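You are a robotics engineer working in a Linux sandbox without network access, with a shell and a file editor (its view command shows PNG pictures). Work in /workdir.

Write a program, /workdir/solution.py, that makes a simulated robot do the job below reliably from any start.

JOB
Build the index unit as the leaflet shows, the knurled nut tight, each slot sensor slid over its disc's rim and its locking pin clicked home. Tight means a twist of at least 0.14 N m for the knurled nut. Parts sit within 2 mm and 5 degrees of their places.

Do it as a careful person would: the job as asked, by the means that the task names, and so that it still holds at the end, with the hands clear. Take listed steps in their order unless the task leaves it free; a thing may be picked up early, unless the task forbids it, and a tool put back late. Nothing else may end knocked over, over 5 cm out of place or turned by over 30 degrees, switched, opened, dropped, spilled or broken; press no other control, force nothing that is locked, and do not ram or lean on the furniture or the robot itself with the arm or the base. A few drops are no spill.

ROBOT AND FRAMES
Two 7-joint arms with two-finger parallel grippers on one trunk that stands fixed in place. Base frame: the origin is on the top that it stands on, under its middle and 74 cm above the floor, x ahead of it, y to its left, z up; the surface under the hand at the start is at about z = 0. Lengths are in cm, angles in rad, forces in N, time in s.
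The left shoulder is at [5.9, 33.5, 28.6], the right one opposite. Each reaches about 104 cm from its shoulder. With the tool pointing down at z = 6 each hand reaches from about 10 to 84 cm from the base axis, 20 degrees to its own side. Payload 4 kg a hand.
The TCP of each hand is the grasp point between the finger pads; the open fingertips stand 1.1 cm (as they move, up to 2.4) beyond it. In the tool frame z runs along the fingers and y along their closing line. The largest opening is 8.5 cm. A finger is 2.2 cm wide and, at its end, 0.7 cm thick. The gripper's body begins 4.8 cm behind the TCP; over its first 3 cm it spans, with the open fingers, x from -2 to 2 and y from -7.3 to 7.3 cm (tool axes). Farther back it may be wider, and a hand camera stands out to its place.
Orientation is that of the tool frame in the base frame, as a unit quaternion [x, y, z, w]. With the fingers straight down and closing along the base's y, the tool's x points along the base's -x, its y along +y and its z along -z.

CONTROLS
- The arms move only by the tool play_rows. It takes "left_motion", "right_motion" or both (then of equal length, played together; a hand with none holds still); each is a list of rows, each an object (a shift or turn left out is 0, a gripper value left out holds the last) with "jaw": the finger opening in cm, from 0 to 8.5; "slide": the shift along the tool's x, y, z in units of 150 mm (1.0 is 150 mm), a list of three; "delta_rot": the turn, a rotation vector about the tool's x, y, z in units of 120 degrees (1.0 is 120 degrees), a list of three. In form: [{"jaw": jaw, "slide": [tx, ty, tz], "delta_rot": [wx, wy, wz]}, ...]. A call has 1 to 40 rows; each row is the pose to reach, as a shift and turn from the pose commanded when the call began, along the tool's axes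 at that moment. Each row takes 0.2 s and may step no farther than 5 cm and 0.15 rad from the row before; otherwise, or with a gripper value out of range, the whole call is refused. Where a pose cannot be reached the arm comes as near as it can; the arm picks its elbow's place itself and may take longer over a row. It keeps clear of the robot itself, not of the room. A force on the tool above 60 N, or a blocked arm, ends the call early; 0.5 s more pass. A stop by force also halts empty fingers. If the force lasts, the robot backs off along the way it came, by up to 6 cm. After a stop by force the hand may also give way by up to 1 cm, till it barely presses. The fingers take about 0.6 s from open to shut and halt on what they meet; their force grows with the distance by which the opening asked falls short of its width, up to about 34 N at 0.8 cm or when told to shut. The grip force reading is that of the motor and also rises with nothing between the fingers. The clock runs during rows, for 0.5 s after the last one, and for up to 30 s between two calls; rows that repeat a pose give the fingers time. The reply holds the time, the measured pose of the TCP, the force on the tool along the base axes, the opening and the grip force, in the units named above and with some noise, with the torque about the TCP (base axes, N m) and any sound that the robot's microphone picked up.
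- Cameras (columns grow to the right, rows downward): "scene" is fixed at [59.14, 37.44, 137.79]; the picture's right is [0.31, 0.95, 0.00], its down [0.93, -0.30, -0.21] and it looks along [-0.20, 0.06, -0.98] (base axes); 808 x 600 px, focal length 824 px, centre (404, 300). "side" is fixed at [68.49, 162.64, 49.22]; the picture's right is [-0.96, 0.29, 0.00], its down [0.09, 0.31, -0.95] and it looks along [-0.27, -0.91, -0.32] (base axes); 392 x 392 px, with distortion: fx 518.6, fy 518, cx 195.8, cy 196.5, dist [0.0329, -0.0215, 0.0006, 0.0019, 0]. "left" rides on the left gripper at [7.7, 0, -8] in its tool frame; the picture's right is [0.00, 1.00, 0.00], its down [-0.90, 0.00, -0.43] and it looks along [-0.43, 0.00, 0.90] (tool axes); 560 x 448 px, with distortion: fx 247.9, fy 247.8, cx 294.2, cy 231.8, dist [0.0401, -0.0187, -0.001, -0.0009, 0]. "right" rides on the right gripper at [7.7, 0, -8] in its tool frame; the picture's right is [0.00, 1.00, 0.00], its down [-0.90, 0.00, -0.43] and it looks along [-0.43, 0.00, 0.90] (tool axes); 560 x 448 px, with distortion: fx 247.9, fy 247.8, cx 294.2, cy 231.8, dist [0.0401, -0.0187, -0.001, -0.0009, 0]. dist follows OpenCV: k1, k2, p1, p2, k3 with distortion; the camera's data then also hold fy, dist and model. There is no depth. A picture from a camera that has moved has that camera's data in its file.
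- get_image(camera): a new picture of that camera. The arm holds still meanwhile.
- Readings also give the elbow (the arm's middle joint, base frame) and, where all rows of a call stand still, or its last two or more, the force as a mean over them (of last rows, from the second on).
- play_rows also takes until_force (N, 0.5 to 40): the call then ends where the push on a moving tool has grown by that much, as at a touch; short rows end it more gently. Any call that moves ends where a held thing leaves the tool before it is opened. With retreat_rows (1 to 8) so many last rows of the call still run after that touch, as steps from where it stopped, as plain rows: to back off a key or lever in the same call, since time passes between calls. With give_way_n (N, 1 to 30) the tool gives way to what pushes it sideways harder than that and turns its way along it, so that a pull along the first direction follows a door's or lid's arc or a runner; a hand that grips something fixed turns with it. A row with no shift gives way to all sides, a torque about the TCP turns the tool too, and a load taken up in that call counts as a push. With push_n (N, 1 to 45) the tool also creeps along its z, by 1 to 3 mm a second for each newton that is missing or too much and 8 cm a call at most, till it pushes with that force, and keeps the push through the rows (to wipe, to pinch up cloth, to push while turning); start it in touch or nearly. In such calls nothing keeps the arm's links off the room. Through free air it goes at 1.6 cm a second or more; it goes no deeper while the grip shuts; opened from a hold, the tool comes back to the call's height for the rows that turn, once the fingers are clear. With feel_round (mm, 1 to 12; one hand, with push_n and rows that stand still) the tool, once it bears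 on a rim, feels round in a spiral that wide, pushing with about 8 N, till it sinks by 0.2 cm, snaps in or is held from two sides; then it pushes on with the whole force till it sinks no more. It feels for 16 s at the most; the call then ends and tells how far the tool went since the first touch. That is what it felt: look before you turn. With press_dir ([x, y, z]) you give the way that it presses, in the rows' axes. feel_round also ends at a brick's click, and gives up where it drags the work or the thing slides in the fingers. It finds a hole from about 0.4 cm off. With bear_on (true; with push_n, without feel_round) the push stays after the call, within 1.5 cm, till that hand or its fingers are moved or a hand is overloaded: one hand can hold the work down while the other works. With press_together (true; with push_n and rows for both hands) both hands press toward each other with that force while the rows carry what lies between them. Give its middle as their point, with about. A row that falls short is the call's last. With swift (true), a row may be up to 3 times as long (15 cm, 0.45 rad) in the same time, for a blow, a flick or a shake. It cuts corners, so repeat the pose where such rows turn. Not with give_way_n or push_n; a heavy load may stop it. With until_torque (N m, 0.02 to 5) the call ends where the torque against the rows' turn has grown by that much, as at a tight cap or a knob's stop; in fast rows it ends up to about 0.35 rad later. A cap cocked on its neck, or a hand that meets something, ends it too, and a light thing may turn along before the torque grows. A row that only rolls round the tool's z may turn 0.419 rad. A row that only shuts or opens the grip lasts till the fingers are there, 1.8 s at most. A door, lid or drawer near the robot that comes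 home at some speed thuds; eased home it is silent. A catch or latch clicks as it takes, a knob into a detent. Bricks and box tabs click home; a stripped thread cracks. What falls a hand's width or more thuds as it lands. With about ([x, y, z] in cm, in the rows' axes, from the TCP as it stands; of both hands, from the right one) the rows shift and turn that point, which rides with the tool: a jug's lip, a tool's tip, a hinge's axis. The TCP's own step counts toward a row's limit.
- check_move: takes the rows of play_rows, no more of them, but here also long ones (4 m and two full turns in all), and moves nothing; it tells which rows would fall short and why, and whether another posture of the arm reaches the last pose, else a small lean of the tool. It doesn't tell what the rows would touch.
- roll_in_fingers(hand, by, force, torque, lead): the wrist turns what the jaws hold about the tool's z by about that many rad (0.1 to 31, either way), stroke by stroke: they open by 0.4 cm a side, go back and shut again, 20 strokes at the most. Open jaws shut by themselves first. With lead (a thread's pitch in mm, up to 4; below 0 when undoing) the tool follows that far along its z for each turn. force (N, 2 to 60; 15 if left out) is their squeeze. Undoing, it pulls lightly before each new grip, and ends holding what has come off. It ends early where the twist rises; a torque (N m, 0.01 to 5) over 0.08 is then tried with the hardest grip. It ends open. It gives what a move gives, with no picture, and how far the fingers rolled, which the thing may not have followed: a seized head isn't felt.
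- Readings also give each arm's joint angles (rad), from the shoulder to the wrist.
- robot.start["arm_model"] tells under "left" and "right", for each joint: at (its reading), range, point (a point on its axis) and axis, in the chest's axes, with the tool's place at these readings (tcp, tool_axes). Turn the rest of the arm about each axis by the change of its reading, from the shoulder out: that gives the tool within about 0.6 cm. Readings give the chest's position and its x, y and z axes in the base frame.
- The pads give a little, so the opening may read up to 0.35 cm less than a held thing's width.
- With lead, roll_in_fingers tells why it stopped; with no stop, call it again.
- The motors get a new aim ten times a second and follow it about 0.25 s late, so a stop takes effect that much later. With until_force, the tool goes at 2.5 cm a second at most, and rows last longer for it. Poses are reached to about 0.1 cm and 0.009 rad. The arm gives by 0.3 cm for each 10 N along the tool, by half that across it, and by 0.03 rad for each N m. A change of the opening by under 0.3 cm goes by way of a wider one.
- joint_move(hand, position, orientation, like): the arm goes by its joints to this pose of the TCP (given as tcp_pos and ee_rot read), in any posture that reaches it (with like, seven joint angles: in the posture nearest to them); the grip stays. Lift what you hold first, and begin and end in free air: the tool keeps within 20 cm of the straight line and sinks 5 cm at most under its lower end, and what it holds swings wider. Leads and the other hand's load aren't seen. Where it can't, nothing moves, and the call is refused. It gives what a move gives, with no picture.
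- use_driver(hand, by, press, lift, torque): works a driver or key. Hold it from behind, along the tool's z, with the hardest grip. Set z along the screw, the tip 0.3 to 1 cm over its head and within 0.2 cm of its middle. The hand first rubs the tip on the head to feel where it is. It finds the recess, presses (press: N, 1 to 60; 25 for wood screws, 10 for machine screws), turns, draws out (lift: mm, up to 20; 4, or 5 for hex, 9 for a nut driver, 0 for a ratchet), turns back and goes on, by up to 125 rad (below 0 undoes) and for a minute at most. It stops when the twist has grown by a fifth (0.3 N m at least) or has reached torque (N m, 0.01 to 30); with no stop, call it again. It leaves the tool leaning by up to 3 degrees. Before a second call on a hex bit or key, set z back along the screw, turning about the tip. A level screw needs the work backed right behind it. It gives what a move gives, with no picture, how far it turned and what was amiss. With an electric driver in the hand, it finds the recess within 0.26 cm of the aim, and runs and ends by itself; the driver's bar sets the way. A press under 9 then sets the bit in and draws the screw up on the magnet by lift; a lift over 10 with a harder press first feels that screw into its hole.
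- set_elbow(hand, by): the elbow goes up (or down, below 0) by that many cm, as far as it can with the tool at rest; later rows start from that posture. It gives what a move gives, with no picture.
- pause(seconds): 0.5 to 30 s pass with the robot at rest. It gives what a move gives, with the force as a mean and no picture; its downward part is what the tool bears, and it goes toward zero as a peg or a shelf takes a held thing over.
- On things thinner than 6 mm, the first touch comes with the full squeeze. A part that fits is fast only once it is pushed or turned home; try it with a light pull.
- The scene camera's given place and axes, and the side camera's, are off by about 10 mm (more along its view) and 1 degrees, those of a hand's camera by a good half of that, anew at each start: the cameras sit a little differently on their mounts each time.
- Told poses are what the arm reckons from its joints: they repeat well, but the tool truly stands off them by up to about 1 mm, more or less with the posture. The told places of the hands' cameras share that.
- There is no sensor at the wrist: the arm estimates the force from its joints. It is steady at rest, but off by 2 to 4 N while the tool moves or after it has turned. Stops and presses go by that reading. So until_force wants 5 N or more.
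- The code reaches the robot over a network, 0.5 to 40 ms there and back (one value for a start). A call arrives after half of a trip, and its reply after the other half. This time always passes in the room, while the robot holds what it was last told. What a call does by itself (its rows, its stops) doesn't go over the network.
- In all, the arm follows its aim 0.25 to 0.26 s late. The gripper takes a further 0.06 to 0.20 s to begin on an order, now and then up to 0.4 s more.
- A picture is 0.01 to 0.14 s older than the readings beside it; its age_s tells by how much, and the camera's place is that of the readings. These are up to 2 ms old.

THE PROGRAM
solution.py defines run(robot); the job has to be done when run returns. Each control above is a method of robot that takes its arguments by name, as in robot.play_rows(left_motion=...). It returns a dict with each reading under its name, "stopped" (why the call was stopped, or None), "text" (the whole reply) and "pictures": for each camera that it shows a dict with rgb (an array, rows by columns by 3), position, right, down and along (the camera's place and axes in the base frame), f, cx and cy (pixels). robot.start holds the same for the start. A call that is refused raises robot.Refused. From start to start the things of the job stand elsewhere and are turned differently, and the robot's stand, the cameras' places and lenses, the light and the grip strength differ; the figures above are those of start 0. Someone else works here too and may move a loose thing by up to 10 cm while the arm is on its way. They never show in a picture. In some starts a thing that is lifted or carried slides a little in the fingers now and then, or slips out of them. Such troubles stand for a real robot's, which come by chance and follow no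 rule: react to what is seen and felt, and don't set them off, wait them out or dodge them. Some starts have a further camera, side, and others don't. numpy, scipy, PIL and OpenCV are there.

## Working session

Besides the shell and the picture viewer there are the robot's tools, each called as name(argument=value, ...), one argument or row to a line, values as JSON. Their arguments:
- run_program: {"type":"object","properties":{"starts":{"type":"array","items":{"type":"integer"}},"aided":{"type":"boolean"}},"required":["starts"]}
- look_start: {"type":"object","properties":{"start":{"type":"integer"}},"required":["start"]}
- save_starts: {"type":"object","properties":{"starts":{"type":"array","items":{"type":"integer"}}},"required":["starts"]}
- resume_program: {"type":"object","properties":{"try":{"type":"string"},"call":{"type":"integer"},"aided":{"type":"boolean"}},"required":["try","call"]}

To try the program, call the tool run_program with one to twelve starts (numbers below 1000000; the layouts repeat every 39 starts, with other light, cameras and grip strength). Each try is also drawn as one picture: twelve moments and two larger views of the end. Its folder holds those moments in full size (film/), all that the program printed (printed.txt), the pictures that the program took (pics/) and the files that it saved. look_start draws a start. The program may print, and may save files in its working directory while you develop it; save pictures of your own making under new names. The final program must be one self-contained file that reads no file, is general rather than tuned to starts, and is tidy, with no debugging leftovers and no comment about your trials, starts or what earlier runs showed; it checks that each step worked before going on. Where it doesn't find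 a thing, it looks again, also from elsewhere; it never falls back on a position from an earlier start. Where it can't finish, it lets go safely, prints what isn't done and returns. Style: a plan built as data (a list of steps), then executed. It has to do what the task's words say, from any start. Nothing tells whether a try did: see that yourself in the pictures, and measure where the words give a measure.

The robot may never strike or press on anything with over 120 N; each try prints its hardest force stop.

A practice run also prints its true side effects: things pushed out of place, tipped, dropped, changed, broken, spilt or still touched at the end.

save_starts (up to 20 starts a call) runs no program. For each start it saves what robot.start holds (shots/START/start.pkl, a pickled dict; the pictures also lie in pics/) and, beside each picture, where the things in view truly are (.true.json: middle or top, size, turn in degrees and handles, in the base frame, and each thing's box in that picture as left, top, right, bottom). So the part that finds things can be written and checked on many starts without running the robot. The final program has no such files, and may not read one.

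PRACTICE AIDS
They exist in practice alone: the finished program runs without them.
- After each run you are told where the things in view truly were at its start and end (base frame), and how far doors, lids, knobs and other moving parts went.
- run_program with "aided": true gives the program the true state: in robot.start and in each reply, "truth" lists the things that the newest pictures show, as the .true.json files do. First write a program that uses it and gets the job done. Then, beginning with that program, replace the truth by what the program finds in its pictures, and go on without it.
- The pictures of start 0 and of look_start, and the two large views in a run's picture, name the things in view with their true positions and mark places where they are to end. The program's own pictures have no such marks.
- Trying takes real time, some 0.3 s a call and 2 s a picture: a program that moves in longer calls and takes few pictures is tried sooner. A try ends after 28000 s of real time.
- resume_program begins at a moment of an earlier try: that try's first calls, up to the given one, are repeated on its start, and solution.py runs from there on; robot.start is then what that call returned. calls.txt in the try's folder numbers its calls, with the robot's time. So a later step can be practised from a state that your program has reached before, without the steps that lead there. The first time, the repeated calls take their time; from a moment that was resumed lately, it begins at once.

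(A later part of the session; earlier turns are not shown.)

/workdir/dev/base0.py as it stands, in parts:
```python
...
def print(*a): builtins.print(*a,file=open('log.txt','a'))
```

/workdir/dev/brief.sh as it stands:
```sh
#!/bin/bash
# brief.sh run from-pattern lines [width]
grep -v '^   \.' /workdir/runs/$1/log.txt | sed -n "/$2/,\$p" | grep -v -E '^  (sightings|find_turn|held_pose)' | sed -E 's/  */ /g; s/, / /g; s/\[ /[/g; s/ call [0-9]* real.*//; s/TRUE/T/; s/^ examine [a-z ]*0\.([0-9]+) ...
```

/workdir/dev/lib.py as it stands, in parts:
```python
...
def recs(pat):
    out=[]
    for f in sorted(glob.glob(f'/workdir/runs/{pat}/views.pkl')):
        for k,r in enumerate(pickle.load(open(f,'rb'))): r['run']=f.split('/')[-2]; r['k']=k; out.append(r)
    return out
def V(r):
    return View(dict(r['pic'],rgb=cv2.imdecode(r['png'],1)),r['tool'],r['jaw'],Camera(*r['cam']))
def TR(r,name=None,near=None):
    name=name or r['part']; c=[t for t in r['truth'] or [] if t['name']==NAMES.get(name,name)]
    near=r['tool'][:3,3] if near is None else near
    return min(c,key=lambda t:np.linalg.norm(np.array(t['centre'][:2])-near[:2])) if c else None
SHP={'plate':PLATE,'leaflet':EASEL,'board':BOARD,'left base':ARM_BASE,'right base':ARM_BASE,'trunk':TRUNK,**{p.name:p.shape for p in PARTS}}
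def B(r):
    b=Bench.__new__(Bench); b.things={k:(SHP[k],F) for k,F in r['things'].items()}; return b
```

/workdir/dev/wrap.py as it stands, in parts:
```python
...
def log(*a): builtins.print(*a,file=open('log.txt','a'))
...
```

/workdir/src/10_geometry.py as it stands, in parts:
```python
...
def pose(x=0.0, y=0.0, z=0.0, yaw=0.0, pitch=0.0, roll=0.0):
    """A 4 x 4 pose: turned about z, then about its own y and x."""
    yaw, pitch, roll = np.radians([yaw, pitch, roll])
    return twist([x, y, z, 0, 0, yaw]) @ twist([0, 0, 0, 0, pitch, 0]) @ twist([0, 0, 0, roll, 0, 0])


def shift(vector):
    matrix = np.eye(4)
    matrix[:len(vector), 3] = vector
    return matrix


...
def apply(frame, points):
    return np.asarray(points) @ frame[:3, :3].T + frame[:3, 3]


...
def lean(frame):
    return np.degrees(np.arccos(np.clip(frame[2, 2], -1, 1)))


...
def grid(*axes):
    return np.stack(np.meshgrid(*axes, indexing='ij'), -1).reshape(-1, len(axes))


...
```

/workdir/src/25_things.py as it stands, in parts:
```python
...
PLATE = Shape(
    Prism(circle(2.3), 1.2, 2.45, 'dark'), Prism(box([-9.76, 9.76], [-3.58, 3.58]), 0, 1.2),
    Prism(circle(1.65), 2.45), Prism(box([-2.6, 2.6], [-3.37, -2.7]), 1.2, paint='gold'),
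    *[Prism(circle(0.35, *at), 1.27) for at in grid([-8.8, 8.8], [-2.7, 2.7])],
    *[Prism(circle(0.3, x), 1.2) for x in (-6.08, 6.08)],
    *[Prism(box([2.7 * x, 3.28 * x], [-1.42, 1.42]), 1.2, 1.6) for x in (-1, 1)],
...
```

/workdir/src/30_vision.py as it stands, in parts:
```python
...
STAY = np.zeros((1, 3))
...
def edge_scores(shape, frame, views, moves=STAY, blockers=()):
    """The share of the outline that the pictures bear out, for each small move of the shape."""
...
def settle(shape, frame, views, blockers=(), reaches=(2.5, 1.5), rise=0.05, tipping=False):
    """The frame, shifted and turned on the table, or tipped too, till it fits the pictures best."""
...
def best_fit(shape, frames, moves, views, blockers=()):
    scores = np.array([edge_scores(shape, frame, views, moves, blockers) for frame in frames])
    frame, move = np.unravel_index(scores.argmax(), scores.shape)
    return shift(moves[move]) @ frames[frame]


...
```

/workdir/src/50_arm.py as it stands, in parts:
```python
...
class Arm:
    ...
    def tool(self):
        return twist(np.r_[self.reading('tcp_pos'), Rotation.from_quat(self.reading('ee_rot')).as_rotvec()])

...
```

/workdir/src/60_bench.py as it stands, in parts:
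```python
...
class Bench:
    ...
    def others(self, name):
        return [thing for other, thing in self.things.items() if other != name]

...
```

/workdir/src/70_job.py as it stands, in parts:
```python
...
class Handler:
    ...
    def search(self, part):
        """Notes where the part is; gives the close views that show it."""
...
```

View /workdir/start0/pics/000_scene.png

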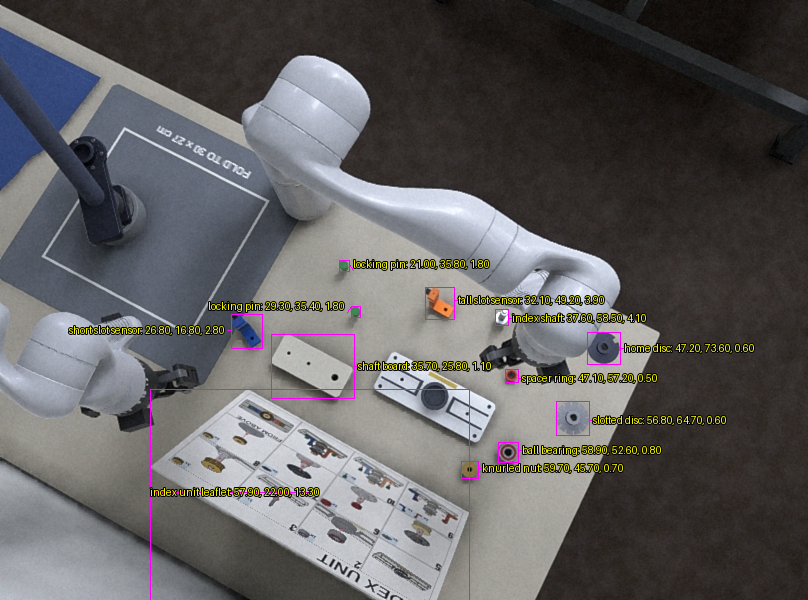

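```bash
cd /workdir && cat dev/lib.py dev/ed.py dev/calls.sh dev/par.sh dev/t20.py; ls runs | tail -40; ls dev
```

```text
import glob,pickle,sys,time
sys.path.insert(0,'/workdir/dev')
import __main__
for _f in sorted(glob.glob('/workdir/src/*.py')): exec(compile(open(_f).read(),_f,'exec'))
__main__.Camera=Camera
from util import sheet,crop
from lay import layout
from PIL import Image,ImageDraw
np.set_printoptions(suppress=True,precision=3,linewidth=200)
def told(p):
    C=shift(p['position']); C[:3,:3]=Rotation.from_matrix(np.c_[p['right'],p['down'],p['along']]).as_matrix(); return C
def mkview(p,mount=TOLD_MOUNT,doubt=3,off=0):
    T=told(p)@inverse(TOLD_MOUNT); T[:3,3]-=off
    return View(p,T,p.get('w',8.5),mount._replace(margin=doubt) if isinstance(mount,tuple) else Camera(mount,margin=doubt))
def overlay(v,things,size=300,half=None,dots=True,gamma=1):
    P=np.vstack([v.outline(s,f)[1] for s,f in things])
    if not len(P): return Image.new('RGB',(size,size))
    c=np.round((P.max(0)+P.min(0))/2); h=half or int(np.ptp(P,axis=0).max()/2+7)
    im=crop(v.picture['rgb'],*c,h,size,gamma); d=ImageDraw.Draw(im)
    if dots:
        for u,w in (P-c+h+.5)*size/2/h: d.rectangle([u-.6,w-.6,u+.4,w+.4],fill=(255,0,255))
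    return im
SH={'ball bearing':BEARING,'index shaft':SHAFT,'timing pulley':PULLEY,'slotted disc':SLOTTED_DISC,'spacer ring':SPACER,'home disc':HOME_DISC,'short slot sensor':SHORT_SENSOR,'tall slot sensor':TALL_SENSOR,'knurled nut':NUT,'locking pin':PIN,'shaft board':BOARD,'plate':PLATE}
def true_frame(t):
    F=pose(*t['centre'][:2],t['foot_top_z'][0],t['yaw'])
    return F@shift([-.95 if 'sensor' in t['name'] else -4 if 'board' in t['name'] else 0])
STARTS=[0,7,12,17,23,26,29,30,31,34,35,37]
def survey(i,mount=TOLD_MOUNT,doubt=20):
    s=pickle.load(open(f'/workdir/runs/025_start{i}/views.pkl','rb'))
    off=np.mean([(told(p)@inverse(TOLD_MOUNT))[:3,3]-p['cmd'][:3,3] for p in s],0)
    return [mkview(p,mount,doubt,off) for p in s]
NAMES={'bearing':'ball bearing','shaft':'index shaft','pulley':'timing pulley','spacer':'spacer ring','nut':'knurled nut','short sensor':'short slot sensor','tall sensor':'tall slot sensor','first pin':'locking pin','second pin':'locking pin'}
def recs(pat):
    out=[]
    for f in sorted(glob.glob(f'/workdir/runs/{pat}/views.pkl')):
        for k,r in enumerate(pickle.load(open(f,'rb'))): r['run']=f.split('/')[-2]; r['k']=k; out.append(r)
    return out
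def V(r):
    return View(dict(r['pic'],rgb=cv2.imdecode(r['png'],1)),r['tool'],r['jaw'],Camera(*r['cam']))
def TR(r,name=None,near=None):
    name=name or r['part']; c=[t for t in r['truth'] or [] if t['name']==NAMES.get(name,name)]
    near=r['tool'][:3,3] if near is None else near
    return min(c,key=lambda t:np.linalg.norm(np.array(t['centre'][:2])-near[:2])) if c else None
SHP={'plate':PLATE,'leaflet':EASEL,'board':BOARD,'left base':ARM_BASE,'right base':ARM_BASE,'trunk':TRUNK,**{p.name:p.shape for p in PARTS}}
def B(r):
    b=Bench.__new__(Bench); b.things={k:(SHP[k],F) for k,F in r['things'].items()}; return b
def sub(p,*pairs):
    p='/workdir/'+p; s=open(p).read()
    for a,b in pairs:
        assert s.count(a)==1,(s.count(a),a)
        s=s.replace(a,b)
    open(p,'w').write(s)
def between(p,a,b,new):
    p='/workdir/'+p; s=open(p).read(); i=s.index(a); j=s.index(b,i+1) if b else len(s)
    open(p,'w').write(s[:i]+new+s[j:])
#!/bin/bash
# calls.sh run from to
awk -v a=$2 -v b=$3 '$1=="." && $2+0>=a && $2+0<=b' /workdir/runs/$1/log.txt | sed 's/^   \. //; s/  */ /g; s/rows //; s/TRUE //; s/until_//; s/, / /g; s/\[ /[/g'
#!/bin/bash
s=$1; shift; cd /workdir; export OMP_NUM_THREADS=1 OPENBLAS_NUM_THREADS=1
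python3 dev/$s 0 "$@" > /tmp/o0 2>&1 & python3 dev/$s 1 "$@" > /tmp/o1 2>&1; wait; cat /tmp/o0 /tmp/o1
# swing of a held part
from lib import *
def free(shape,hold,view):
    pads=pose(z=fingertip(view.jaw)-.6)
    def placing(n,_=None): return raised(view.tool@pads@pose(n[0],pitch=n[2])@inverse(pads)@hold,n[1])
    slides=np.outer(np.arange(-.9,.9,.03),[0,0,1])
    hold=inverse(view.tool)@best_fit(shape,[placing([0,0,a]) for a in range(-18,19,2)],slides,[view])
    return placing(adjust(shape,[view],placing,[.05,.3,5],(3,1.5)))
for pat in sys.argv[2].split(',')[int(sys.argv[1])::2]:
    R=recs(pat); out={}; first={}
    for r in R:
        n=r['part']
        if r['who'][-1]=='check_hold' and 'insert' in r['who'] and len(out.setdefault(n,[]))<7:
            v=V(r); S=SHP[n]; h=first.setdefault(n,r['hold']); F=free(S,h,v); G=v.tool@held_pose(S,h,v); d=inverse(v.tool)@F-h
            out[n].append(f"{TR(r)['tilt']}:{lean(F):.0f}({d[0,3]*100:.0f},{100*(edge_scores(S,F,[v])[0]-edge_scores(S,G,[v])[0]):.0f})")
    print(pat[:3],pat[9:],*[n[:4]+' '+' '.join(o) for n,o in out.items()])
037_start13
037_start17
037_start29
037_start30
037_start31
037_start35
037_start37
037_start4
037_start7
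038_start1
038_start2
038_start3
038_start5
038_start6
038_start8
039_start1
039_start2
039_start3
039_start5
039_start6
039_start9
040_start13
040_start35
041_start17
041_start2
041_start29
041_start30
041_start31
041_start37
041_start7
041_start8
042_start29
043_start29
044_start29
045_start14
045_start29
045_start3
045_start31
045_start5
045_start9
M0.npy
a1.py
a2.py
a3.py
a4.py
a5.py
a6.py
all.sh
ba0.py
ba1.py
base0.py
base1.py
brief.sh
build.sh
cal0.npy
cal_survey.pkl
calls.sh
dims.py
ed.py
lay.py
lib.py
log.sh
m2.py
m3.py
m4.py
m5.py
mock.py
par.sh
sheet.py
slides.py
survey0.py
t1.py
t10.py
t11.py
t12.py
t13.py
t14.py
t15.py
t16.py
t17.py
t18.py
t19.py
t2.py
t20.py
t21.py
t3.py
t4.py
t5.py
t6.py
t7.py
t8.py
t9.py
two.sh
util.py
v1.py
v2.py
v3.py
wrap.py
```

```bash
cd /workdir && dev/brief.sh 045_start9 'STEP fit nut' 90 170
```

```text
STEP fit nut
 ex55 [39.8 66.5 -0.0] y0 l0
 =[39.8 66.5 -0.0] y0 l0 T [39.8 66.4 0.7] y165 t0 z0.0
 plan [39.8 66.5 2.6] y-150 t0 -> [50.2 47.4 12.6] y-30 t0
 DROPPED nut from [42.6 61.4 6.4] y-150 t39 T [-15.4 58.0 -72.6] y-150 t98 z-74.4
 TROUBLE dropped
STEP fit nut
 ex00 [0. 0. 0.] y0 l0
 TROUBLE the nut was not found
STEP fit nut
 TROUBLE the nut was not found
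 LOST nut T [-71.0 21.1 -72.7] y-146 t90 z-74.4
STEP fit short sensor
 ex64 [19.3 41.1 -0.0] y-141 l0 (27s)
 =[19.3 41.1 -0.0] y-141 l0 T [18.6 40.4 2.8] y-141 t0 z0.0 (27s)
 plan [19.0 40.8 6. ] y-141 t22 -> [47.3 44.5 7.2] y-135 t22
 DROPPED short sensor from [46.4 44.6 10.5] y-141 t27 T [49.5 39.1 1.7] y-147 t105 z0.0
 TROUBLE dropped
STEP fit short sensor
 ex33 [48.3 42.7 2.2] y-145 l90 (25s)
 =[48.3 42.7 2.2] y-145 l90 T [49.5 39.1 1.7] y-147 t105 z0.0 (25s)
 plan [51.9 38.4 4.2] y-56 t-32 -> [48.1 60.1 6.5] y-75 t58 RELAY
 lower gap -0,47
 move False T [47.2 58.3 2.8] y-171 t0 z0.0 (84s)
 ex61 [48.1 58.6 -0.0] y-169 l0
 =[48.1 58.6 -0.0] y-169 l0 T [47.2 58.3 2.8] y-171 t0 z0.0
 plan [47.2 58.4 5.7] y-170 t0 -> [46.9 44.2 7. ] y-135 t0
 lower gap 0,36
 lower gap -0,04
 move True T [46.8 44.1 4.0] y-135 t0 z1.2 (52s)
STEP fit tall sensor
 ex67 [32.2 49.6 -0. ] y-39 l0
 =[32.2 49.6 -0. ] y-39 l0 T [33.0 48.9 3.9] y-40 t0 z0.0
 plan [32.9 49.0 7.2 ] y-219 t0 -> [53.5 50.7 8.4 ] y-135 t0
 DROPPED tall sensor from [52.3 50.0 13.5] y-219 t-37 T [52.1 54.6 2.9] y135 t94 z0.0
 TROUBLE dropped
STEP fit tall sensor
 ex29 [50.7 57.6 4.3] y113 l108 (23s)
 ex56 [53.9 51.2 2.0] y137 l93 (34s)
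 =[53.9 51.2 2.0] y137 l93 T [52.1 54.6 2.9] y135 t94 z0.0 (57s)
 plan [52.0 54.9 4.0] y-64 t32 -> [50.1 62.8 4.0] y-193 t-62 RELAY (15s)
 lower gap -0,06
 move False T [51.3 62.5 3.9] y165 t0 z0.0 (146s)
 ex63 [52.2 62.3 -0.0] y165 l0 (13s)
 =[52.2 62.3 -0.0] y165 l0 T [51.3 62.5 3.9] y165 t0 z0.0 (13s)
 plan [51.3 62.6 7.1] y-15 t0 -> [53.5 50.7 8.4 ] y-135 t0
 lower gap 0,40
 lower gap 0,00
 move True T [53.5 50.7 5.1] y46 t0 z1.2 (71s)
STEP fit first pin
 ex74 [35.4 36.3 0.0] y0 l0 (11s)
 =[35.4 36.3 0.0] y0 l0 T [35.4 36.3 1.8] y33 t0 z0.0 (11s)
 plan [35.3 36.2 4.6] y-165 t-5 -> [45.8 43.0 5. ] y-135 t-5
 DROPPED first pin from [38.8 38.5 15.2 ] y-165 t-7 T [39.1 38.4 0.7] y8 t88 z-0.4
 TROUBLE dropped
STEP fit first pin
 ex35 [39.2 37.6 3.5] y-180 l180
 =[39.2 37.6 3.5] y-180 l180 T [39.1 38.4 0.7] y8 t88 z-0.4
 plan [38.5 38.3 2.8] y-45 t45 -> [51.0 62. 2.2] y-165 t-60 RELAY
 TROUBLE the first pin is no longer there
STEP fit first pin
 ex36 [39.2 37.8 3.5] y-180 l180 (12s)
 =[39.2 37.8 3.5] y-180 l180 T [39.1 38.4 0.7] y8 t88 z-0.4 (12s)
 plan [38.5 38.5 2.8] y-45 t45 -> [51.0 62. 2.2] y-165 t-60 RELAY
 TROUBLE the first pin is no longer there
 LOST first pin T [31.0 43.2 1.8] y-56 t0 z0.0
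STEP fit second pin
 ex64 [31.0 43.2 0.0] y-0 l0 (14s)
 =[31.0 43.2 0.0] y-0 l0 T [31.0 43.2 1.8] y-56 t0 z0.0 (14s)
 plan [31.3 43.3 4.7 ] y-150 t12 -> [54.7 51.9 5.0] y-135 t12
 DROPPED second pin from [34.2 44.5 14.3] y-150 t17 T [33.9 44.3 1.8] y-36 t0 z0.0
 TROUBLE dropped
STEP fit second pin
 ex78 [33.8 44.3 -0.0] y0 l0
 =[33.8 44.3 -0.0] y0 l0 T [33.9 44.3 1.8] y-36 t0 z0.0
 plan [34.1 44.4 4.6] y-165 t12 -> [54.7 51.9 5.0] y-135 t12
 lower gap -0,13 (11s)
 move True T [54.5 51.7 2.2] y-6 t0 z0.4 (43s)
STEP withdraw
END 704 real 2319
```

```bash
cd /workdir && dev/brief.sh 045_start5 'STEP fit bearing' 50 170; for r in runs/03[789]_* runs/04[01]_*; do grep -H -E "left the tool|held thing|slipped" $r/log.txt | grep '^runs[^:]*:   \.' | sed -E 's/  */ /g; s/runs\///; s/\/log.txt//; s/err \[[^]]*\]//; s/F \[[^]]*\]//' | cut -c1-220; done
```

```text
STEP fit bearing
 ex80 [44.1 61.1 0.0] y-0 l0 (31s)
 =[44.1 61.1 0.0] y-0 l0 T [44.2 61.2 0.8] y-169 t0 z0.0 (31s)
 plan [44.1 61.1 3.3] y-150 t0 -> [43.1 40.3 4.9] y-210 t0
 DROPPED bearing from [43.6 50.3 14.2] y-150 t41 T [34.8 55.1 0.9] y52 t4 z0.0
 TROUBLE dropped
STEP fit bearing
 ex21 [42.7 47.9 2.8] y-167 l90 (18s)
 ex80 [34.7 55. 0.0] y0 l0 (10s)
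 =[34.7 55. 0.0] y0 l0 T [34.8 55.1 0.9] y52 t4 z0.0 (55s)
 plan [34.7 55. 3.3] y-75 t0 -> [43.1 40.3 4.9] y-210 t0
 lower gap 0,58
 lower gap 0,69
 lower gap 0,77
 lower gap 0,69
 lower gap 0,26
 lower gap 0,30
 lower gap 0,70
 lower gap 0,81
 lower gap 0,73
 lower gap 0,73
 lower gap 0,63
 lower gap 0,92
 lower gap 0,38
 lower gap 0,40
 lower gap 0,85
 lower gap 0,82
 lower gap 0,83
 lower gap 0,74
 lower gap 0,91
 lower gap 0,69
 lower gap 1,02
 lower gap 0,90
 lower gap 0,87
 lower gap 0,84
 lower gap 0,90
 lower gap -0,06
 TROUBLE the bearing did not go in
STEP fit bearing
 ex79 [34.8 54.8 0.0] y-0 l0 (12s)
 =[34.8 54.8 0.0] y-0 l0 T [34.8 54.9 0.9] y50 t4 z0.0 (12s)
 plan [34.8 54.8 3.3] y-75 t0 -> [43.1 40.3 4.9] y-210 t0
 lower gap 0,04
 move True T [43.1 40.3 2.5] y-84 t0 z1.7 (54s)
STEP fit shaft
 ex24 [42.7 43.6 2.6] y-150 l96 (67s)
 ex23 [43.7 41.9 2.6] y-150 l96 (66s)
 ex25 [42.6 39.0 3.9] y46 l96 (89s)
 =[42.6 39.0 3.9] y46 l96 T [43.5 46.4 1.6] y22 t78 z-0.4 (427s)
 plan [37.2 33.2 5.4] y-134 t0 -> [46.1 57.2 3.4] y-149 t0 RELAY (137s)
037_start13: . 162 363.3 swing [36.1 33.22 14.09] y-180 t-0   -0.04 w 0.0 stopped (left hand): the held thing left TRUE [41.6, 17.5, 1.0] y50.0 t90 z-0.3 
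037_start4: . 137 313.3 swing [43.03 40.26 14.11] y-165 t0   0.1 w 0.0 stopped (left hand): the held thing left thud TRUE [49.9, 51.6, 0.5] y-30.0 t0 z0.0 
037_start7: . 116 248.3 swing [28.99 26.17 14.26] y-190 t0   0.13 w 0.0 stopped (left hand): the held thing left TRUE [39.1, 43.0, 0.6] y129.0 t0 z0.0 
039_start6: . 78 163.8 swing [50.6 48.65 15. ] y-90 t-12   -0.03 w 0.0 stopped (left hand): the held thing left TRUE [49.1, 61.9, 0.8] y-20.0 t0 z0.0 
041_start2: . 194 399.5 swing [43.12 40.3 14.21] y-45 t0   0.27 w 0.0 stopped (left hand): the held thing left thud TRUE [49.2, 56.1, 0.7] y56.0 t180 z0.0 rel 220.0 index -164.0
041_start2: . 621 1344.4 swing [38.55 35.58 16. ] y60 t22   0.09 w 0.0 stopped (left hand): the held thing left thud TRUE [32.9, 38.3, 0.7] y60.0 t88 z-0.4 
041_start8: . 437 904.8 swing [31. 28.2 20. ] y-135 t0   -0.06 w 0.0 stopped (left hand): the held thing left thud TRUE [43.6, 54.3, 1.1] y162.0 t123 z-2.6 
041_start8: . 489 1019.2 swing [39.69 48.89 5.09] y-153 t0   -0.02 w 0.0 stopped (left hand): the held thing left TRUE [39.3, 50.8, 1.1] y-174.0 t123 z-2.6 
```

```bash
cd /workdir && cat dev/t19.py dev/t21.py; cat > dev/t22.py <<'E'
# plate refit from the hover view, in tool axes, against the first gap
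from lib import *
import re
runs=sorted(glob.glob('/workdir/runs/0[34]*/views.pkl'))
runs=[r.split('/')[-2] for r in runs if r.split('/')[-2][:3] in('037','038','039','040','041','045')]
for pat in runs[int(sys.argv[1])::2]:
    R=recs(pat); L=open(f'/workdir/runs/{pat}/log.txt').read(); out=[]; prev=None
    for r in R:
        n=r['part']
        if r['who'][-1]=='check_hold' and 'insert' in r['who'] and prev!='check_hold' and n in sys.argv[2].split(','):
            v=V(r); S=SHP[n]; P=r['things']['plate']; F=v.tool@r['hold']
            bl=B(r).others('plate')+[(S,F)]
            Q=settle(PLATE,P,[v],bl,(4,2.5,1.5),rise=.05)
            G=settle(S,F,[v],(),(4,2.5,1.5),rise=.05)
            d=v.tool[:3,:3].T@(Q-P)[:3,3]; e=v.tool[:3,:3].T@(G-F)[:3,3]
            i=L.find(f". view {r['k']} "); m=re.search(r'err (\[[^]]*\]) F (\[[^]]*\])[^\n]*\n  lower gap (\S+)',L[i:])
            if not m: continue
            er=v.tool[:3,:3].T@np.r_[np.array(m[1][1:-1].split(),float)[:2],0]
            out.append(f"{n[:3]} P{d[0]*100:.0f},{d[1]*100:.0f} H{e[0]*100:.0f},{e[1]*100:.0f} D{(d-e)[0]*100:.0f},{(d-e)[1]*100:.0f} e{er[0]*100:.0f},{er[1]*100:.0f} g{m[3]}")
        prev=r['who'][-1]
    print(pat[:3],pat[9:],' | '.join(out),flush=True)
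E
dev/par.sh t22.py bearing,shaft
```

```text
# relative offsets in the view just above the seat
from lib import *
for f in sorted(glob.glob(f'/workdir/runs/{sys.argv[2]}/views.pkl'))[int(sys.argv[1])::2]:
    R=recs(f.split('/')[-2]); out=''; done=set()
    for r in R:
        n=r['part']
        if n in ('bearing','shaft') and n not in done and 'insert' in r['who'] and r['who'][-1]=='check_hold':
            done.add(n); v=V(r); P=r['things']['plate']; S=SHP[n]; H=v.tool@r['hold']; T=v.tool[:3,:3]; T=pose(yaw=heading(-T[:,0]))[:3,:3]
            d=adjust(PLATE,[v],lambda x,_:shift([x[0],x[1],x[2]])@P,[.3,.3,.001],(3,1.5),[(S,H)])
            d3=adjust(PLATE,[v],lambda x,_:shift([x[0],x[1],x[2]])@P,[.3,.3,.3],(3,1.5),[(S,H)])
            h=adjust(S,[v],lambda x,_:shift([x[0],x[1],x[2]])@H,[.3,.3,.001],(3,1.5))
            h3=adjust(S,[v],lambda x,_:shift([x[0],x[1],x[2]])@H,[.3,.3,.3],(3,1.5))
            F=lambda a:' '.join('%3.0f'%x for x in 100*a)
            out+=f' | {n[:4]} P {F((d@T)[:2])} ({F(d3@T)}) H {F((h@T)[:2])} ({F(h3@T)}) rel {F(((h-d)@T)[:2])}'
    print(r['run'][:3],'%2s'%r['run'][9:],out,flush=True)
# swing of the held shaft with its flat known
from lib import *
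exec(open('/workdir/dev/t20.py').read().split('for pat')[0])
for pat in sys.argv[2].split(',')[int(sys.argv[1])::2]:
    R=[r for r in recs(pat) if r['part']=='shaft']; out=[]; h=None; S=SHAFT
    for k,r in enumerate(R):
        if r['who'][-1]=='pick':
            vs=[V(q) for q in R[k-2:k+1]]; F0=settle(S,r['things']['shaft'],vs,rise=.3); F1=find_turn(S,F0,vs); F1=settle(S,F1,vs,rise=.3); out.append(f"turn err {wrap(heading(F1[:,0])-TR(r)['yaw']):.0f} d {100*(F1-F0)[:3,3].round(2)}")
        if r['who'][-1]=='check_hold' and 'insert' in r['who'] and len(out)<7:
            v=V(r)
            if h is None:
                h=r['hold']@inverse(F0)@F1; out.append(f"flat.y {-h[1,1]:.2f} jaw {r['jaw']} turned {wrap(TR(r)['yaw']-heading((v.tool@h)[:,0])):.0f}"); h[1,3]=np.sign(-h[1,1])*max(1.2-r['jaw'],0)/2
            F=free(S,h,v); G=v.tool@held_pose(S,h,v); d=inverse(v.tool)@F-h
            out.append(f"{TR(r)['tilt']}:{lean(F):.0f}/{lean(G):.0f}({d[0,3]*100:.0f},{100*(edge_scores(S,F,[v])[0]-edge_scores(S,G,[v])[0]):.0f})")
    print(pat[:3],pat[9:],*out)
037 0 bea P-0,-1 H2,0 D-2,-1 e-2,-1 g-0.02 | sha P1,-0 H-9,1 D11,-1 e2,-1 g-0.01
037 17 bea P-1,0 H3,0 D-3,-0 e-1,-2 g-0.04
037 30 bea P2,-2 H-4,3 D6,-5 e-0,-2 g0.01 | sha P5,2 H9,5 D-5,-4 e1,-2 g0.01
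037 37 bea P1,2 H2,1 D-1,0 e6,1 g0.03 | sha P-2,-1 H-6,2 D4,-3 e-5,0 g-0.08
037 7 bea P-1,0 H-2,-0 D2,0 e2,-1 g0.04 | sha P3,0 H-5,5 D8,-5 e2,1 g0.09
Traceback (most recent call last):
  File "/workdir/dev/t22.py", line 10, in <module>
    if r['who'][-1]=='check_hold' and 'insert' in r['who'] and prev!='check_hold' and n in sys.argv[2].split(','):
       ~~~~~~~~^^^^
IndexError: list index out of range
037 13 bea P-4,-3 H1,-0 D-6,-2 e2,1 g-0.02 | sha P1,-2 H-4,7 D5,-9 e3,-3 g0.14
037 29 bea P-2,-1 H0,1 D-2,-2 e4,-2 g-0.02 | sha P-8,1 H-6,1 D-2,-0 e-2,0 g-0.00
037 35 bea P1,-3 H2,2 D-1,-5 e-0,-2 g0.01 | sha P3,-2 H-1,2 D4,-4 e2,-2 g0.25
037 4 bea P0,2 H3,-0 D-3,2 e0,-1 g0.00 | sha P-1,1 H-12,-9 D11,10 e2,4 g0.14
Traceback (most recent call last):
  File "/workdir/dev/t22.py", line 10, in <module>
    if r['who'][-1]=='check_hold' and 'insert' in r['who'] and prev!='check_hold' and n in sys.argv[2].split(','):
       ~~~~~~~~^^^^
IndexError: list index out of range
```

```bash
cd /workdir && sed -i "s/R=recs(pat); L=/R=[r for r in recs(pat) if r['who']]; L=/; s/in('037','038'/in('038'/" dev/t22.py && dev/par.sh t22.py bearing,shaft; grep -n "lower gap 0.58" -B14 -A22 runs/045_start5/log.txt | head -60 | sed -E 's/  */ /g' | cut -c1-200
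```

```text
038 1 
038 3 
038 6 
039 1 
039 3 
039 6 
040 13 bea P2,0 H-0,0 D2,-0 e-3,-0 g-0.05 | sha P-0,-1 H-5,0 D5,-1 e-5,1 g-0.02
041 17 bea P1,0 H4,0 D-3,-0 e-1,-1 g-0.01
041 29 bea P2,-1 H6,-1 D-3,-1 e-8,1 g0.01 | sha P1,-1 H-2,-1 D3,1 e-6,-2 g1.41
041 31 bea P4,4 H-1,-0 D5,4 e0,2 g-0.01
041 7 bea P-2,-2 H-12,-1 D10,-1 e5,-0 g0.04 | sha P2,-1 H9,0 D-7,-2 e3,3 g1.71 | sha P2,-1 H-1,3 D3,-4 e-1,4 g0.04
045 14 bea P-2,-0 H2,-0 D-4,-0 e-15,-5 g0.36
045 3 bea P2,-3 H-2,1 D4,-4 e2,-4 g0.02
045 5 bea P-4,3 H-2,2 D-2,1 e-13,0 g0.58 | bea P-4,1 H-2,2 D-2,-0 e1,3 g0.04
038 2 
038 5 
038 8 
039 2 
039 5 
039 9 
040 35 bea P3,-2 H-2,1 D5,-4 e1,-2 g0.03 | sha P1,-2 H2,1 D-0,-3 e2,-3 g0.05
041 2 bea P-2,-1 H-1,-3 D-1,2 e-2,-1 g0.15 | sha P-4,-1 H-16,-12 D13,10 e-3,2 g0.26
041 30 bea P-6,9 H-7,2 D1,7 e3,-2 g0.07 | sha P4,0 H0,-7 D4,7 e-5,-0 g0.05
041 37 bea P-5,-1 H3,0 D-8,-1 e-1,2 g0.02 | sha P-6,0 H-16,-2 D9,2 e-2,1 g0.15
041 8 bea P-2,3 H-3,1 D1,2 e2,-3 g-0.01 | sha P-2,2 H-10,1 D8,1 e-4,2 g0.03
045 29 
045 31 bea P-0,1 H-0,-0 D0,1 e-5,-1 g0.02
045 9 bea P-1,-1 H-1,-1 D-0,-0 e3,1 g0.02 | sha P-5,5 H-4,-4 D-1,9 e2,1 g-0.13
113- search bearing [34.78 55. 0.07] y0.2 l0.0 TRUE [34.8, 55.1, 0.9] y52.0 t4 z0.0 (55s)
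114- plan_move [34.78 55. 3.34] y-75 t0 -> [43.12 40.32 4.97] y-210 t0 (2s)
115- . 81 184.3 rows {'jaw': 4.6} [33.12 47.58 8.35] y-143 t0 err [ 0. -0.02 -0.04] F [0.1, 0.6, -0.5] 0.06 w 4.64 TRUE [34.8, 55.1, 0.9] y52.0 t4 z0.0 
116- . 82 187.9 swing [34.78 55. 6.67] y-75 t0 err [0.04 0.02 0.02] F [1.5, 0.7, -1.5] -0.13 w 4.64 TRUE [34.8, 55.1, 0.9] y52.0 t4 z0.0 
117- . view 29 call 83 pick
118- . 84 190.0 rows {'until_force': 10} [34.8 55. 3.4] y-75 t0 err [-0.02 -0.02 -0.06] F [-0.8, -1.8, 2.9] -0.11 w 4.64 TRUE [34.8, 55.1, 0.9] y52.0 t4 z0.0 
119- . 85 191.4 rows {'jaw': 0.0} [34.8 55. 3.4] y-75 t0 err [-0.02 -0.02 -0.04] F [-1.0, -1.8, 3.7] -0.11 w 3.17 TRUE [34.8, 55.1, 0.9] y52.0 t4 z0.0 
120- . 86 193.2 rows [34.8 55. 15. ] y-75 t0 err [-0.03 -0.01 0.02] F [-0.2, 0.7, -0.5] 0.01 w 3.17 TRUE [34.7, 55.1, 12.6] y52.0 t4 z11.6 
121- . 87 199.3 swing [43.11 40.33 15. ] y-210 t-0 err [ 0.03 -0.02 -0.04] F [-0.6, 3.6, -0.3] 0.1 w 3.17 TRUE [43.2, 40.3, 12.5] y-83.0 t3 z11.6 
122- . 88 200.7 rows [43.11 40.33 7.24] y-210 t-0 err [-0.06 -0.01 0. ] F [-0.2, 1.1, -0.6] 0.13 w 3.17 TRUE [43.1, 40.3, 4.8] y-83.0 t3 z3.9 
123- . view 30 call 89 check_hold
124- held_pose [ 0.02 0. -0. ] 0.9 was [43.05 40.31 4. ] y-135.0 l0.2 TRUE [43.1, 40.3, 4.8] y-83.0 t3 z3.9 (0s)
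125- . 90 201.8 rows [43.14 40.32 6.03] y-210 t1 err [-0.05 -0.04 0.02] F [-0.5, 0.6, 0.2] 0.19 w 3.17 TRUE [43.1, 40.3, 3.6] y-83.0 t3 z2.7 
126- . 91 204.0 rows {'until_force': 12} [43.14 40.32 4.13] y-210 t1 err [-0.11 0.06 1.38] F [-3.0, 1.1, -2.9] -0.14 w 3.17 stopped in row 8 (left hand): the force TRUE [43.1, 40.3, 3.0] y-83.0 t7 z2.
127: lower gap 0.58 (4s)
128- . 92 204.7 rows [43.03 40.38 6.01] y-210 t1 err [ 0.15 -0.11 0.07] F [-0.4, -0.1, -2.5] -0.1 w 3.17 TRUE [43.2, 40.2, 3.6] y-84.0 t7 z2.6 
129- . view 31 call 93 check_hold
130- held_pose [0.01 0. 0. ] 0.3 was [43.18 40.28 2.85] y-134.9 l0.2 TRUE [43.2, 40.2, 3.6] y-84.0 t7 z2.6 (0s)
131- . 94 205.5 rows [43.07 40.24 5.81] y-210 t1 err [ 0.1 -0.11 0.03] F [-1.8, 2.3, -1.1] -0.06 w 3.17 TRUE [43.2, 40.1, 3.4] y-84.0 t7 z2.3 
132- . 95 207.3 rows {'until_force': 12} [43.07 40.24 4.13] y-210 t1 err [0.08 0.07 1.49] F [-0.1, -2.8, -1.0] -0.03 w 3.17 stopped in row 7 (left hand): the force TRUE [43.2, 40.3, 3.2] y-84.0 t8 z2.
133- lower gap 0.69 (3s)
134- . 96 208.0 rows [43.15 40.31 6.12] y-210 t1 err [-0.03 -0.11 -0.02] F [0.1, -1.5, -1.8] -0.05 w 3.17 TRUE [43.2, 40.2, 3.7] y-84.0 t8 z2.6 
135- . view 32 call 97 check_hold
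136- held_pose [0. 0. 0.01] 0.0 was [43.12 40.21 2.87] y-135.4 l0.4 TRUE [43.2, 40.2, 3.7] y-84.0 t8 z2.6 (0s)
137- . 98 208.8 rows [43.21 40.24 5.93] y-210 t1 err [ 0.03 -0.1 0.02] F [0.7, -1.6, -1.5] 0.02 w 3.17 TRUE [43.3, 40.1, 3.5] y-84.0 t7 z2.4 
138- . 99 210.6 rows {'until_force': 12} [43.21 40.24 4.14] y-210 t1 err [ 0.06 -0.05 1.57] F [-0.8, 1.3, 0.6] -0.13 w 3.17 stopped in row 6 (left hand): the force TRUE [43.3, 40.2, 3.3] y-84.0 t9 z2.
139- lower gap 0.77 (3s)
140- . 100 211.3 rows [43.27 40.19 6.21] y-210 t1 err [-0.07 -0.07 -0.01] F [-0.9, -2.8, -1.0] -0.13 w 3.17 TRUE [43.2, 40.1, 3.8] y-84.0 t9 z2.6 
141- . view 33 call 101 check_hold
142- held_pose [ 0.01 0. -0. ] 0.2 was [43.16 40.11 2.96] y-134.9 l0.3 TRUE [43.2, 40.1, 3.8] y-84.0 t9 z2.6 (0s)
143- . 102 212.1 rows [43.22 40.38 6.01] y-210 t1 err [-0.06 -0.07 -0.08] F [-0.6, -2.7, 1.1] -0.09 w 3.17 TRUE [43.2, 40.3, 3.5] y-84.0 t9 z2.4 
144- . 103 214.0 rows {'until_force': 12} [43.22 40.38 4.14] y-210 t1 err [-0.04 -0.09 1.49] F [2.1, 2.8, 1.7] 0.09 w 3.17 stopped in row 7 (left hand): the force TRUE [43.2, 40.3, 3.2] y-84.0 t9 z2.0
145- lower gap 0.69 (3s)
146- . 104 214.7 rows [43.18 40.29 6.13] y-210 t1 err [-0.06 0.01 0.01] F [0.1, 2.4, -2.4] 0.08 w 3.17 TRUE [43.2, 40.3, 3.7] y-84.0 t9 z2.6 
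147- . view 34 call 105 check_hold
148- held_pose [ 0.01 -0. -0.01] 0.3 was [43.1 40.31 2.9 ] y-135.4 l0.2 TRUE [43.2, 40.3, 3.7] y-84.0 t9 z2.6 (0s)
149- . 106 215.5 rows [43.09 40.37 5.92] y-210 t2 err [0. 0.06 0. ] F [1.8, 1.9, -2.2] 0.09 w 3.17 TRUE [43.1, 40.4, 3.5] y-84.0 t8 z2.4 
```

```bash
cd /workdir && cat > dev/t23.py <<'E'
# tilt of a part in the view after letting go
from lib import *
runs=sorted(glob.glob('/workdir/runs/0[34]*/views.pkl'))
runs=[r.split('/')[-2] for r in runs if r.split('/')[-2][:3] in('040','041','045')]
for pat in runs[int(sys.argv[1])::2]:
    R=[r for r in recs(pat) if r['who']]; out=[]
    for r in R:
        n=r['part']
        if r['who'][-1]=='move':
            v=V(r); S=SHP[n]; F=r['things'][n]; o=B(r).others(n)
            G=settle(S,F,[v],o,(4,2.5,1.5),rise=.3)
            m=apply(F,S.middle); fr=[shift(m)@pose(pitch=p,roll=q)@shift(-m)@F for p,q in grid(*[range(-16,17,8)]*2)]
            H=best_fit(S,fr,grid(*[np.arange(-.3,.31,.06)]*2,[0,.3]),[v],o)
            H=settle(S,H,[v],o,(3,1.5),rise=.3,tipping=True)
            a,b=[edge_scores(S,X,[v],STAY,o)[0] for X in (G,H)]
            out.append(f"{n[:3]} t{TR(r)['tilt']}:{lean(H):.0f} {a*100:.0f}/{b*100:.0f}")
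    print(pat[:3],pat[9:],' | '.join(out),flush=True)
E
dev/par.sh t23.py; dev/par.sh t20.py 040_start13,040_start35,041_start30,041_start8,041_start29,045_start14
```

```text
040 13 bea t0:1 89/89 | sha t0:1 47/47 | pul t0:2 60/63 | slo t0:0 25/26 | spa t0:12 53/64 | hom t0:3 43/45 | nut t0:2 77/78 | sho t0:0 54/56 | tal t0:1 62/62 | fir t0:6 81/82 | sec t0:4 71/76
041 17 bea t0:1 94/94
041 29 bea t15:15 42/87 | sha t0:1 42/42 | pul t0:1 72/75 | slo t0:0 39/39 | spa t0:5 71/69 | hom t0:1 53/54 | nut t0:1 78/79 | sho t0:7 54/52 | tal t0:2 67/68
041 31 bea t0:1 90/90
041 7 bea t0:0 86/86 | sha t109:17 21/29 | sha t0:1 47/52 | pul t0:1 59/60 | slo t0:0 33/33 | spa t0:4 62/63 | hom t0:3 50/51 | nut t0:1 77/77
045 14 bea t16:16 36/82
045 3 bea t0:1 88/88
045 5 bea t0:0 95/95
040 35 bea t0:1 89/89 | sha t0:0 45/44 | pul t0:2 65/64 | slo t0:1 28/29 | spa t0:2 54/52 | hom t0:2 47/48 | nut t0:1 79/79 | sho t0:8 51/72 | tal t0:0 65/65 | fir t0:0 81/82 | sec t0:3 72/75
041 2 bea t0:2 88/87 | sha t0:1 37/37 | pul t0:1 70/69 | slo t0:1 38/37 | spa t0:10 52/53 | hom t0:3 48/52 | nut t0:1 74/74 | sho t0:0 55/55 | tal t0:0 64/64
041 30 bea t0:2 94/94 | sha t0:1 42/43 | pul t0:1 69/69 | slo t0:1 36/37 | spa t0:9 60/65 | hom t0:2 56/54 | nut t0:1 76/77 | sho t0:6 49/65 | tal t0:1 58/56 | fir t0:9 51/62 | sec t0:3 72/75
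041 37 bea t0:1 89/89 | sha t0:16 35/46 | pul t0:2 62/62 | slo t0:1 22/24 | spa t0:16 56/53 | hom t0:2 61/63 | nut t0:0 83/83 | sho t0:0 57/59 | tal t0:1 66/66
041 8 bea t0:0 90/90 | sha t0:1 42/42 | pul t0:0 63/63 | slo t0:1 38/38 | spa t0:15 66/65 | hom t0:2 57/59 | nut t0:0 78/78
045 29 
045 31 bea t0:1 91/91
045 9 bea t0:0 91/91 | sha t0:0 52/52 | pul t0:1 66/67 | slo t0:1 38/38 | spa t0:11 68/68 | hom t0:2 49/50 | sho t0:10 55/55 | tal t0:0 70/69 | sec t0:4 69/73
040 13 bear 0:1(3,-0) shaf 0:14(90,5) pull 0:0(-1,-0) slot 0:0(0,0) spac 0:8(-11,1) home 0:0(-2,0) nut 0:0(1,-0) firs 0:0(18,0) seco 0:1(-3,-1)
041 30 bear 0:1(2,0) shaf 0:14(91,9) pull 0:0(-2,0) slot 0:0(-1,1) spac 0:2(-3,-1) home 0:0(0,-0) nut 1:0(0,-0) firs 0:7(-34,-5) seco 0:1(-4,-1)
041 29 bear 0:0(2,0) shaf 0:3(20,10) 3:5(31,22) 3:5(31,15) 3:5(31,14) 2:4(31,17) 2:5(33,18) 3:5(32,19) pull 0:0(-0,0) slot 0:1(3,1) spac 0:3(-3,-2) home 0:1(0,-0) nut 0:2(-3,-2)
040 35 bear 0:0(3,0) shaf 1:15(93,15) pull 0:0(-2,0) slot 0:1(2,-0) spac 0:1(-1,0) home 0:2(-2,-2) nut 0:1(-0,-1) firs 1:1(39,2) seco 2:7(16,-3)
041 8 bear 0:0(-2,0) shaf 0:2(7,1) pull 0:0(-2,0) slot 0:0(-0,0) spac 0:2(-2,-2) home 0:1(5,2) nut 1:2(-3,-3)
045 14 bear 0:0(3,0) 9:9(22,22)
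```

```bash
cd /workdir && cat > dev/t24.py <<'E'
import re,glob,numpy as np
A=[]
for f in glob.glob('runs/04[015]*/log.txt')+glob.glob('runs/037*/log.txt'):
    L=open(f).read().split('\n')
    for i,l in enumerate(L):
        if 'check_hold' in l and ' swing ' in L[i-2]+L[i-1] and i+5<len(L) and 'until_force' in L[i+3] and 'gap' in L[i+4]:
            e=[np.array(re.search(r'err \[([^]]*)\]',L[k])[1].split(),float)[:2] for k in (i-1,i+2,i+3)]
            A.append(np.r_[e[0],e[1],e[2],'\'until_force\': 6' in L[i+3]])
A=np.array(A); print(len(A),A.std(0).round(3),A.mean(0).round(3))
print('1-0',(A[:,2:4]-A[:,:2]).std(0),'2-1',(A[:,4:6]-A[:,2:4]).std(0),np.median(np.abs(A[:,4:6]-A[:,2:4]),0),np.median(np.abs(A[:,4:6]),0))
# picks
A=[]
for f in glob.glob('runs/04[015]*/log.txt')+glob.glob('runs/037*/log.txt'):
    L=[l for l in open(f).read().split('\n') if l.startswith('   .')]
    for i,l in enumerate(L):
        if l.endswith(' pick') and i+2<len(L) and 'until_force' in L[i+1]:
            A.append(np.concatenate([np.array(re.search(r'err \[([^]]*)\]',L[k])[1].split(),float)[:2] for k in (i-1,i+1,i+2)]))
A=np.array(A); print(len(A),A.std(0).round(3),A.mean(0).round(3),(A[:,2:4]-A[:,:2]).std(0))
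E
python3 dev/t24.py; grep -n "STEP fit bearing" -A32 runs/041_start29/log.txt | tail -16 | sed -E 's/  */ /g' | cut -c1-220
```

```text
165 [0.029 0.031 0.029 0.026 0.034 0.028 0.49 ] [-0.016  0.    -0.007  0.002  0.007  0.004  0.4  ]
1-0 [0.04150059 0.03383751] 2-1 [0.04284664 0.03285944] [0.03 0.02] [0.02 0.02]
249 [0.031 0.031 0.028 0.026 0.026 0.025] [-0.003  0.006 -0.009 -0.001 -0.007 -0.002] [0.04299977 0.03565564]
76- . 54 131.8 swing [36.05 33.25 15. ] y-180 t0 err [-0. -0.03 0.05] F [0.0, 0.4, -1.6] 0.14 w 3.19 TRUE [36.1, 33.2, 12.7] y90.0 t0 z11.9 
77- . 55 133.1 rows [36.05 33.25 7.22] y-180 t0 err [-0.04 0.04 0.01] F [0.2, -0.5, -1.0] 0.08 w 3.19 TRUE [36.1, 33.3, 4.8] y90.0 t0 z4.0 
78- . view 21 call 56 check_hold
79- held_pose [-0.01 0. 0.05] -0.5 was [36.04 33.29 4.01] y-30.0 l0.1 TRUE [36.0, 33.3, 4.8] y90.0 t0 z4.0 (0s)
80- . 57 134.4 rows [36.03 33.25 6.06] y-180 t-0 err [-0.11 0.03 0.01] F [1.4, -0.5, -0.8] 0.16 w 3.19 TRUE [36.0, 33.3, 3.7] y90.0 t1 z2.9 
81- . 58 137.3 rows {'until_force': 12} [36.03 33.25 4.16] y-180 t-0 err [-0.08 -0.01 0.81] F [-1.0, 1.5, 0.7] -0.13 w 3.19 stopped in row 12 (left hand): the force TRUE [36.0, 33.2, 2.9] y90.0 t15 z1.7 
82- lower gap 0.01 (6s)
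83- . 59 138.0 rows [35.95 33.24 4.97] y-180 t-0 err [ 0.01 -0. 0.01] F [-2.7, 1.9, 0.8] -0.14 w 3.19 TRUE [36.0, 33.2, 2.9] y90.0 t15 z1.7 
84- . 60 138.9 rows {'jaw': 4.2} [35.95 33.24 4.97] y-180 t-0 err [ 0.13 -0.01 0. ] F [-1.6, 1.3, 0.1] -0.17 w 4.22 TRUE [36.0, 33.2, 2.9] y90.0 t15 z1.7 
85- . 61 140.3 rows [35.95 33.24 8.31] y-180 t-0 err [ 0.04 -0.04 -0.02] F [-1.4, 0.3, -2.6] -0.37 w 4.22 TRUE [36.0, 33.2, 2.9] y90.0 t15 z1.7 
86- . view 22 call 62 move
87- move True TRUE [36.0, 33.2, 2.9] y90.0 t15 z1.7 (71s)
88-STEP fit shaft call 62 real 359
89- . 63 141.7 rows [35.95 33.24 14. ] y-180 t-0 err [ 0.08 -0.02 0. ] F [0.4, -0.2, -2.4] -0.23 w 4.22 TRUE [27.6, 48.9, 4.1] y-118.0 t0 z0.0 
90- . 64 144.6 swing [19.48 49.58 14.25] y-144 t0 err [0. 0.02 0.01] F [-0.6, 0.2, -0.2] -0.29 w 4.22 TRUE [27.6, 48.9, 4.1] y-118.0 t0 z0.0 
91- . view 23 call 65 examine
```

```bash
cd /workdir && cat runs/04[015]*/log.txt | grep -E '^  (examine|search)' | awk '/examine/{e=$0} /search/{print e}' | sed -E 's/ +examine ([a-z ]+) 0\.([0-9]+).* l([0-9]+)\..*/\1:\2:\3/' | awk -F: '{k=$1 ($3<10?"":" fallen"); a[k]=a[k]" "$2} END{for(k in a) print k, a[k]}' | sort; cat dev/t13.py
```

```text
bearing  80 81 82 83 77 81 79 80 85 80 80 83 78 36 36 74 83 79 80 80 80 79 81 84 80
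first pin  77 70 73 70 73 64 74
first pin fallen  41 34 42 35 36
home disc  41 40 41 41 43 41 46 43 42 45
nut  77 66 57 70 73 67 54 73 52 55
nut fallen  55 45
pulley  79 73 82 89 82 79 80 79 83 82
pulley fallen  60
second pin  66 28 64 78
second pin fallen  28 45
shaft  46 36 42 41 50 40 40 45 35 38 38 37 42
shaft fallen  26 25 35 33 33 25 32 32 36 35 38
short sensor  54 64 65 62 56 66 51 47 65 64 63 64 65 65 64 64 63 65 64 65 63 65 62 64 63 65 63 66 72 64 61
short sensor fallen  62 62 57 56 61 66 68 60 63 70 65 33
slotted disc  40 38 39 38 39 42 42 45 38 39
spacer  84 85 79 85 85 80 85 87 42 85 87 85
tall sensor  65 63 68 59 67 60 69 65 67 63
tall sensor fallen  49 53 56
# close pairs on fallen parts
from lib import *
cases=[]
for f in sorted(glob.glob(f'/workdir/runs/{sys.argv[2]}/views.pkl')):
    R=recs(f.split('/')[-2])
    for a,c in zip(R,R[1:]):
        t=a['part'] and TR(a)
        if t and a['who']==c['who'] and abs(apart(a['tool'],c['tool'])-10)<.3 and (t['tilt']>5 or t['foot_top_z'][0]>.4):
            C=(a['tool']+c['tool'])/2@TOLD_MOUNT
            if C[2,3]<26 and np.linalg.norm(C[:2,3]-t['centre'][:2])<6: cases.append((a,c,t))
ims=[]; seen=set(); k=0
for a,c,t in cases:
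    key=(a['run'],tuple(t['centre']))
    if key in seen: continue
    seen.add(key); k+=1
    if k%2!=int(sys.argv[1]): continue
    b=B(a); n=a['part']; S=SHP[n]; vs=[V(a),V(c)]; t0=time.time(); found=b.sightings(n,S,vs,around(shift(np.array(t['centre'])+[1.1,-.9,0]),5))
    err=lambda F:apply(F,S.middle+[.95*('sensor' in n),0,0])-t['centre']
    s,F=(found+[(0,shift(t['centre']))])[0]; alt=[x for x in found if apart(x[1],F)>.8 or abs(lean(x[1])-lean(F))>30]+[(0,F)]
    print(a['run'][:3]+a['run'][9:],a['n'],n,'true t',t['tilt'],'z',t['centre'][2],'| %.2f'%s,err(F).round(1),'l%.0f'%lean(F),'alt %.2f l%.0f'%(alt[0][0],lean(alt[0][1])),'%.0fs'%(time.time()-t0),flush=True)
    ims.append(overlay(vs[0],[(S,F)],size=160))
pickle.dump(ims,open(f'/tmp/ims{sys.argv[1]}.pkl','wb'))
```

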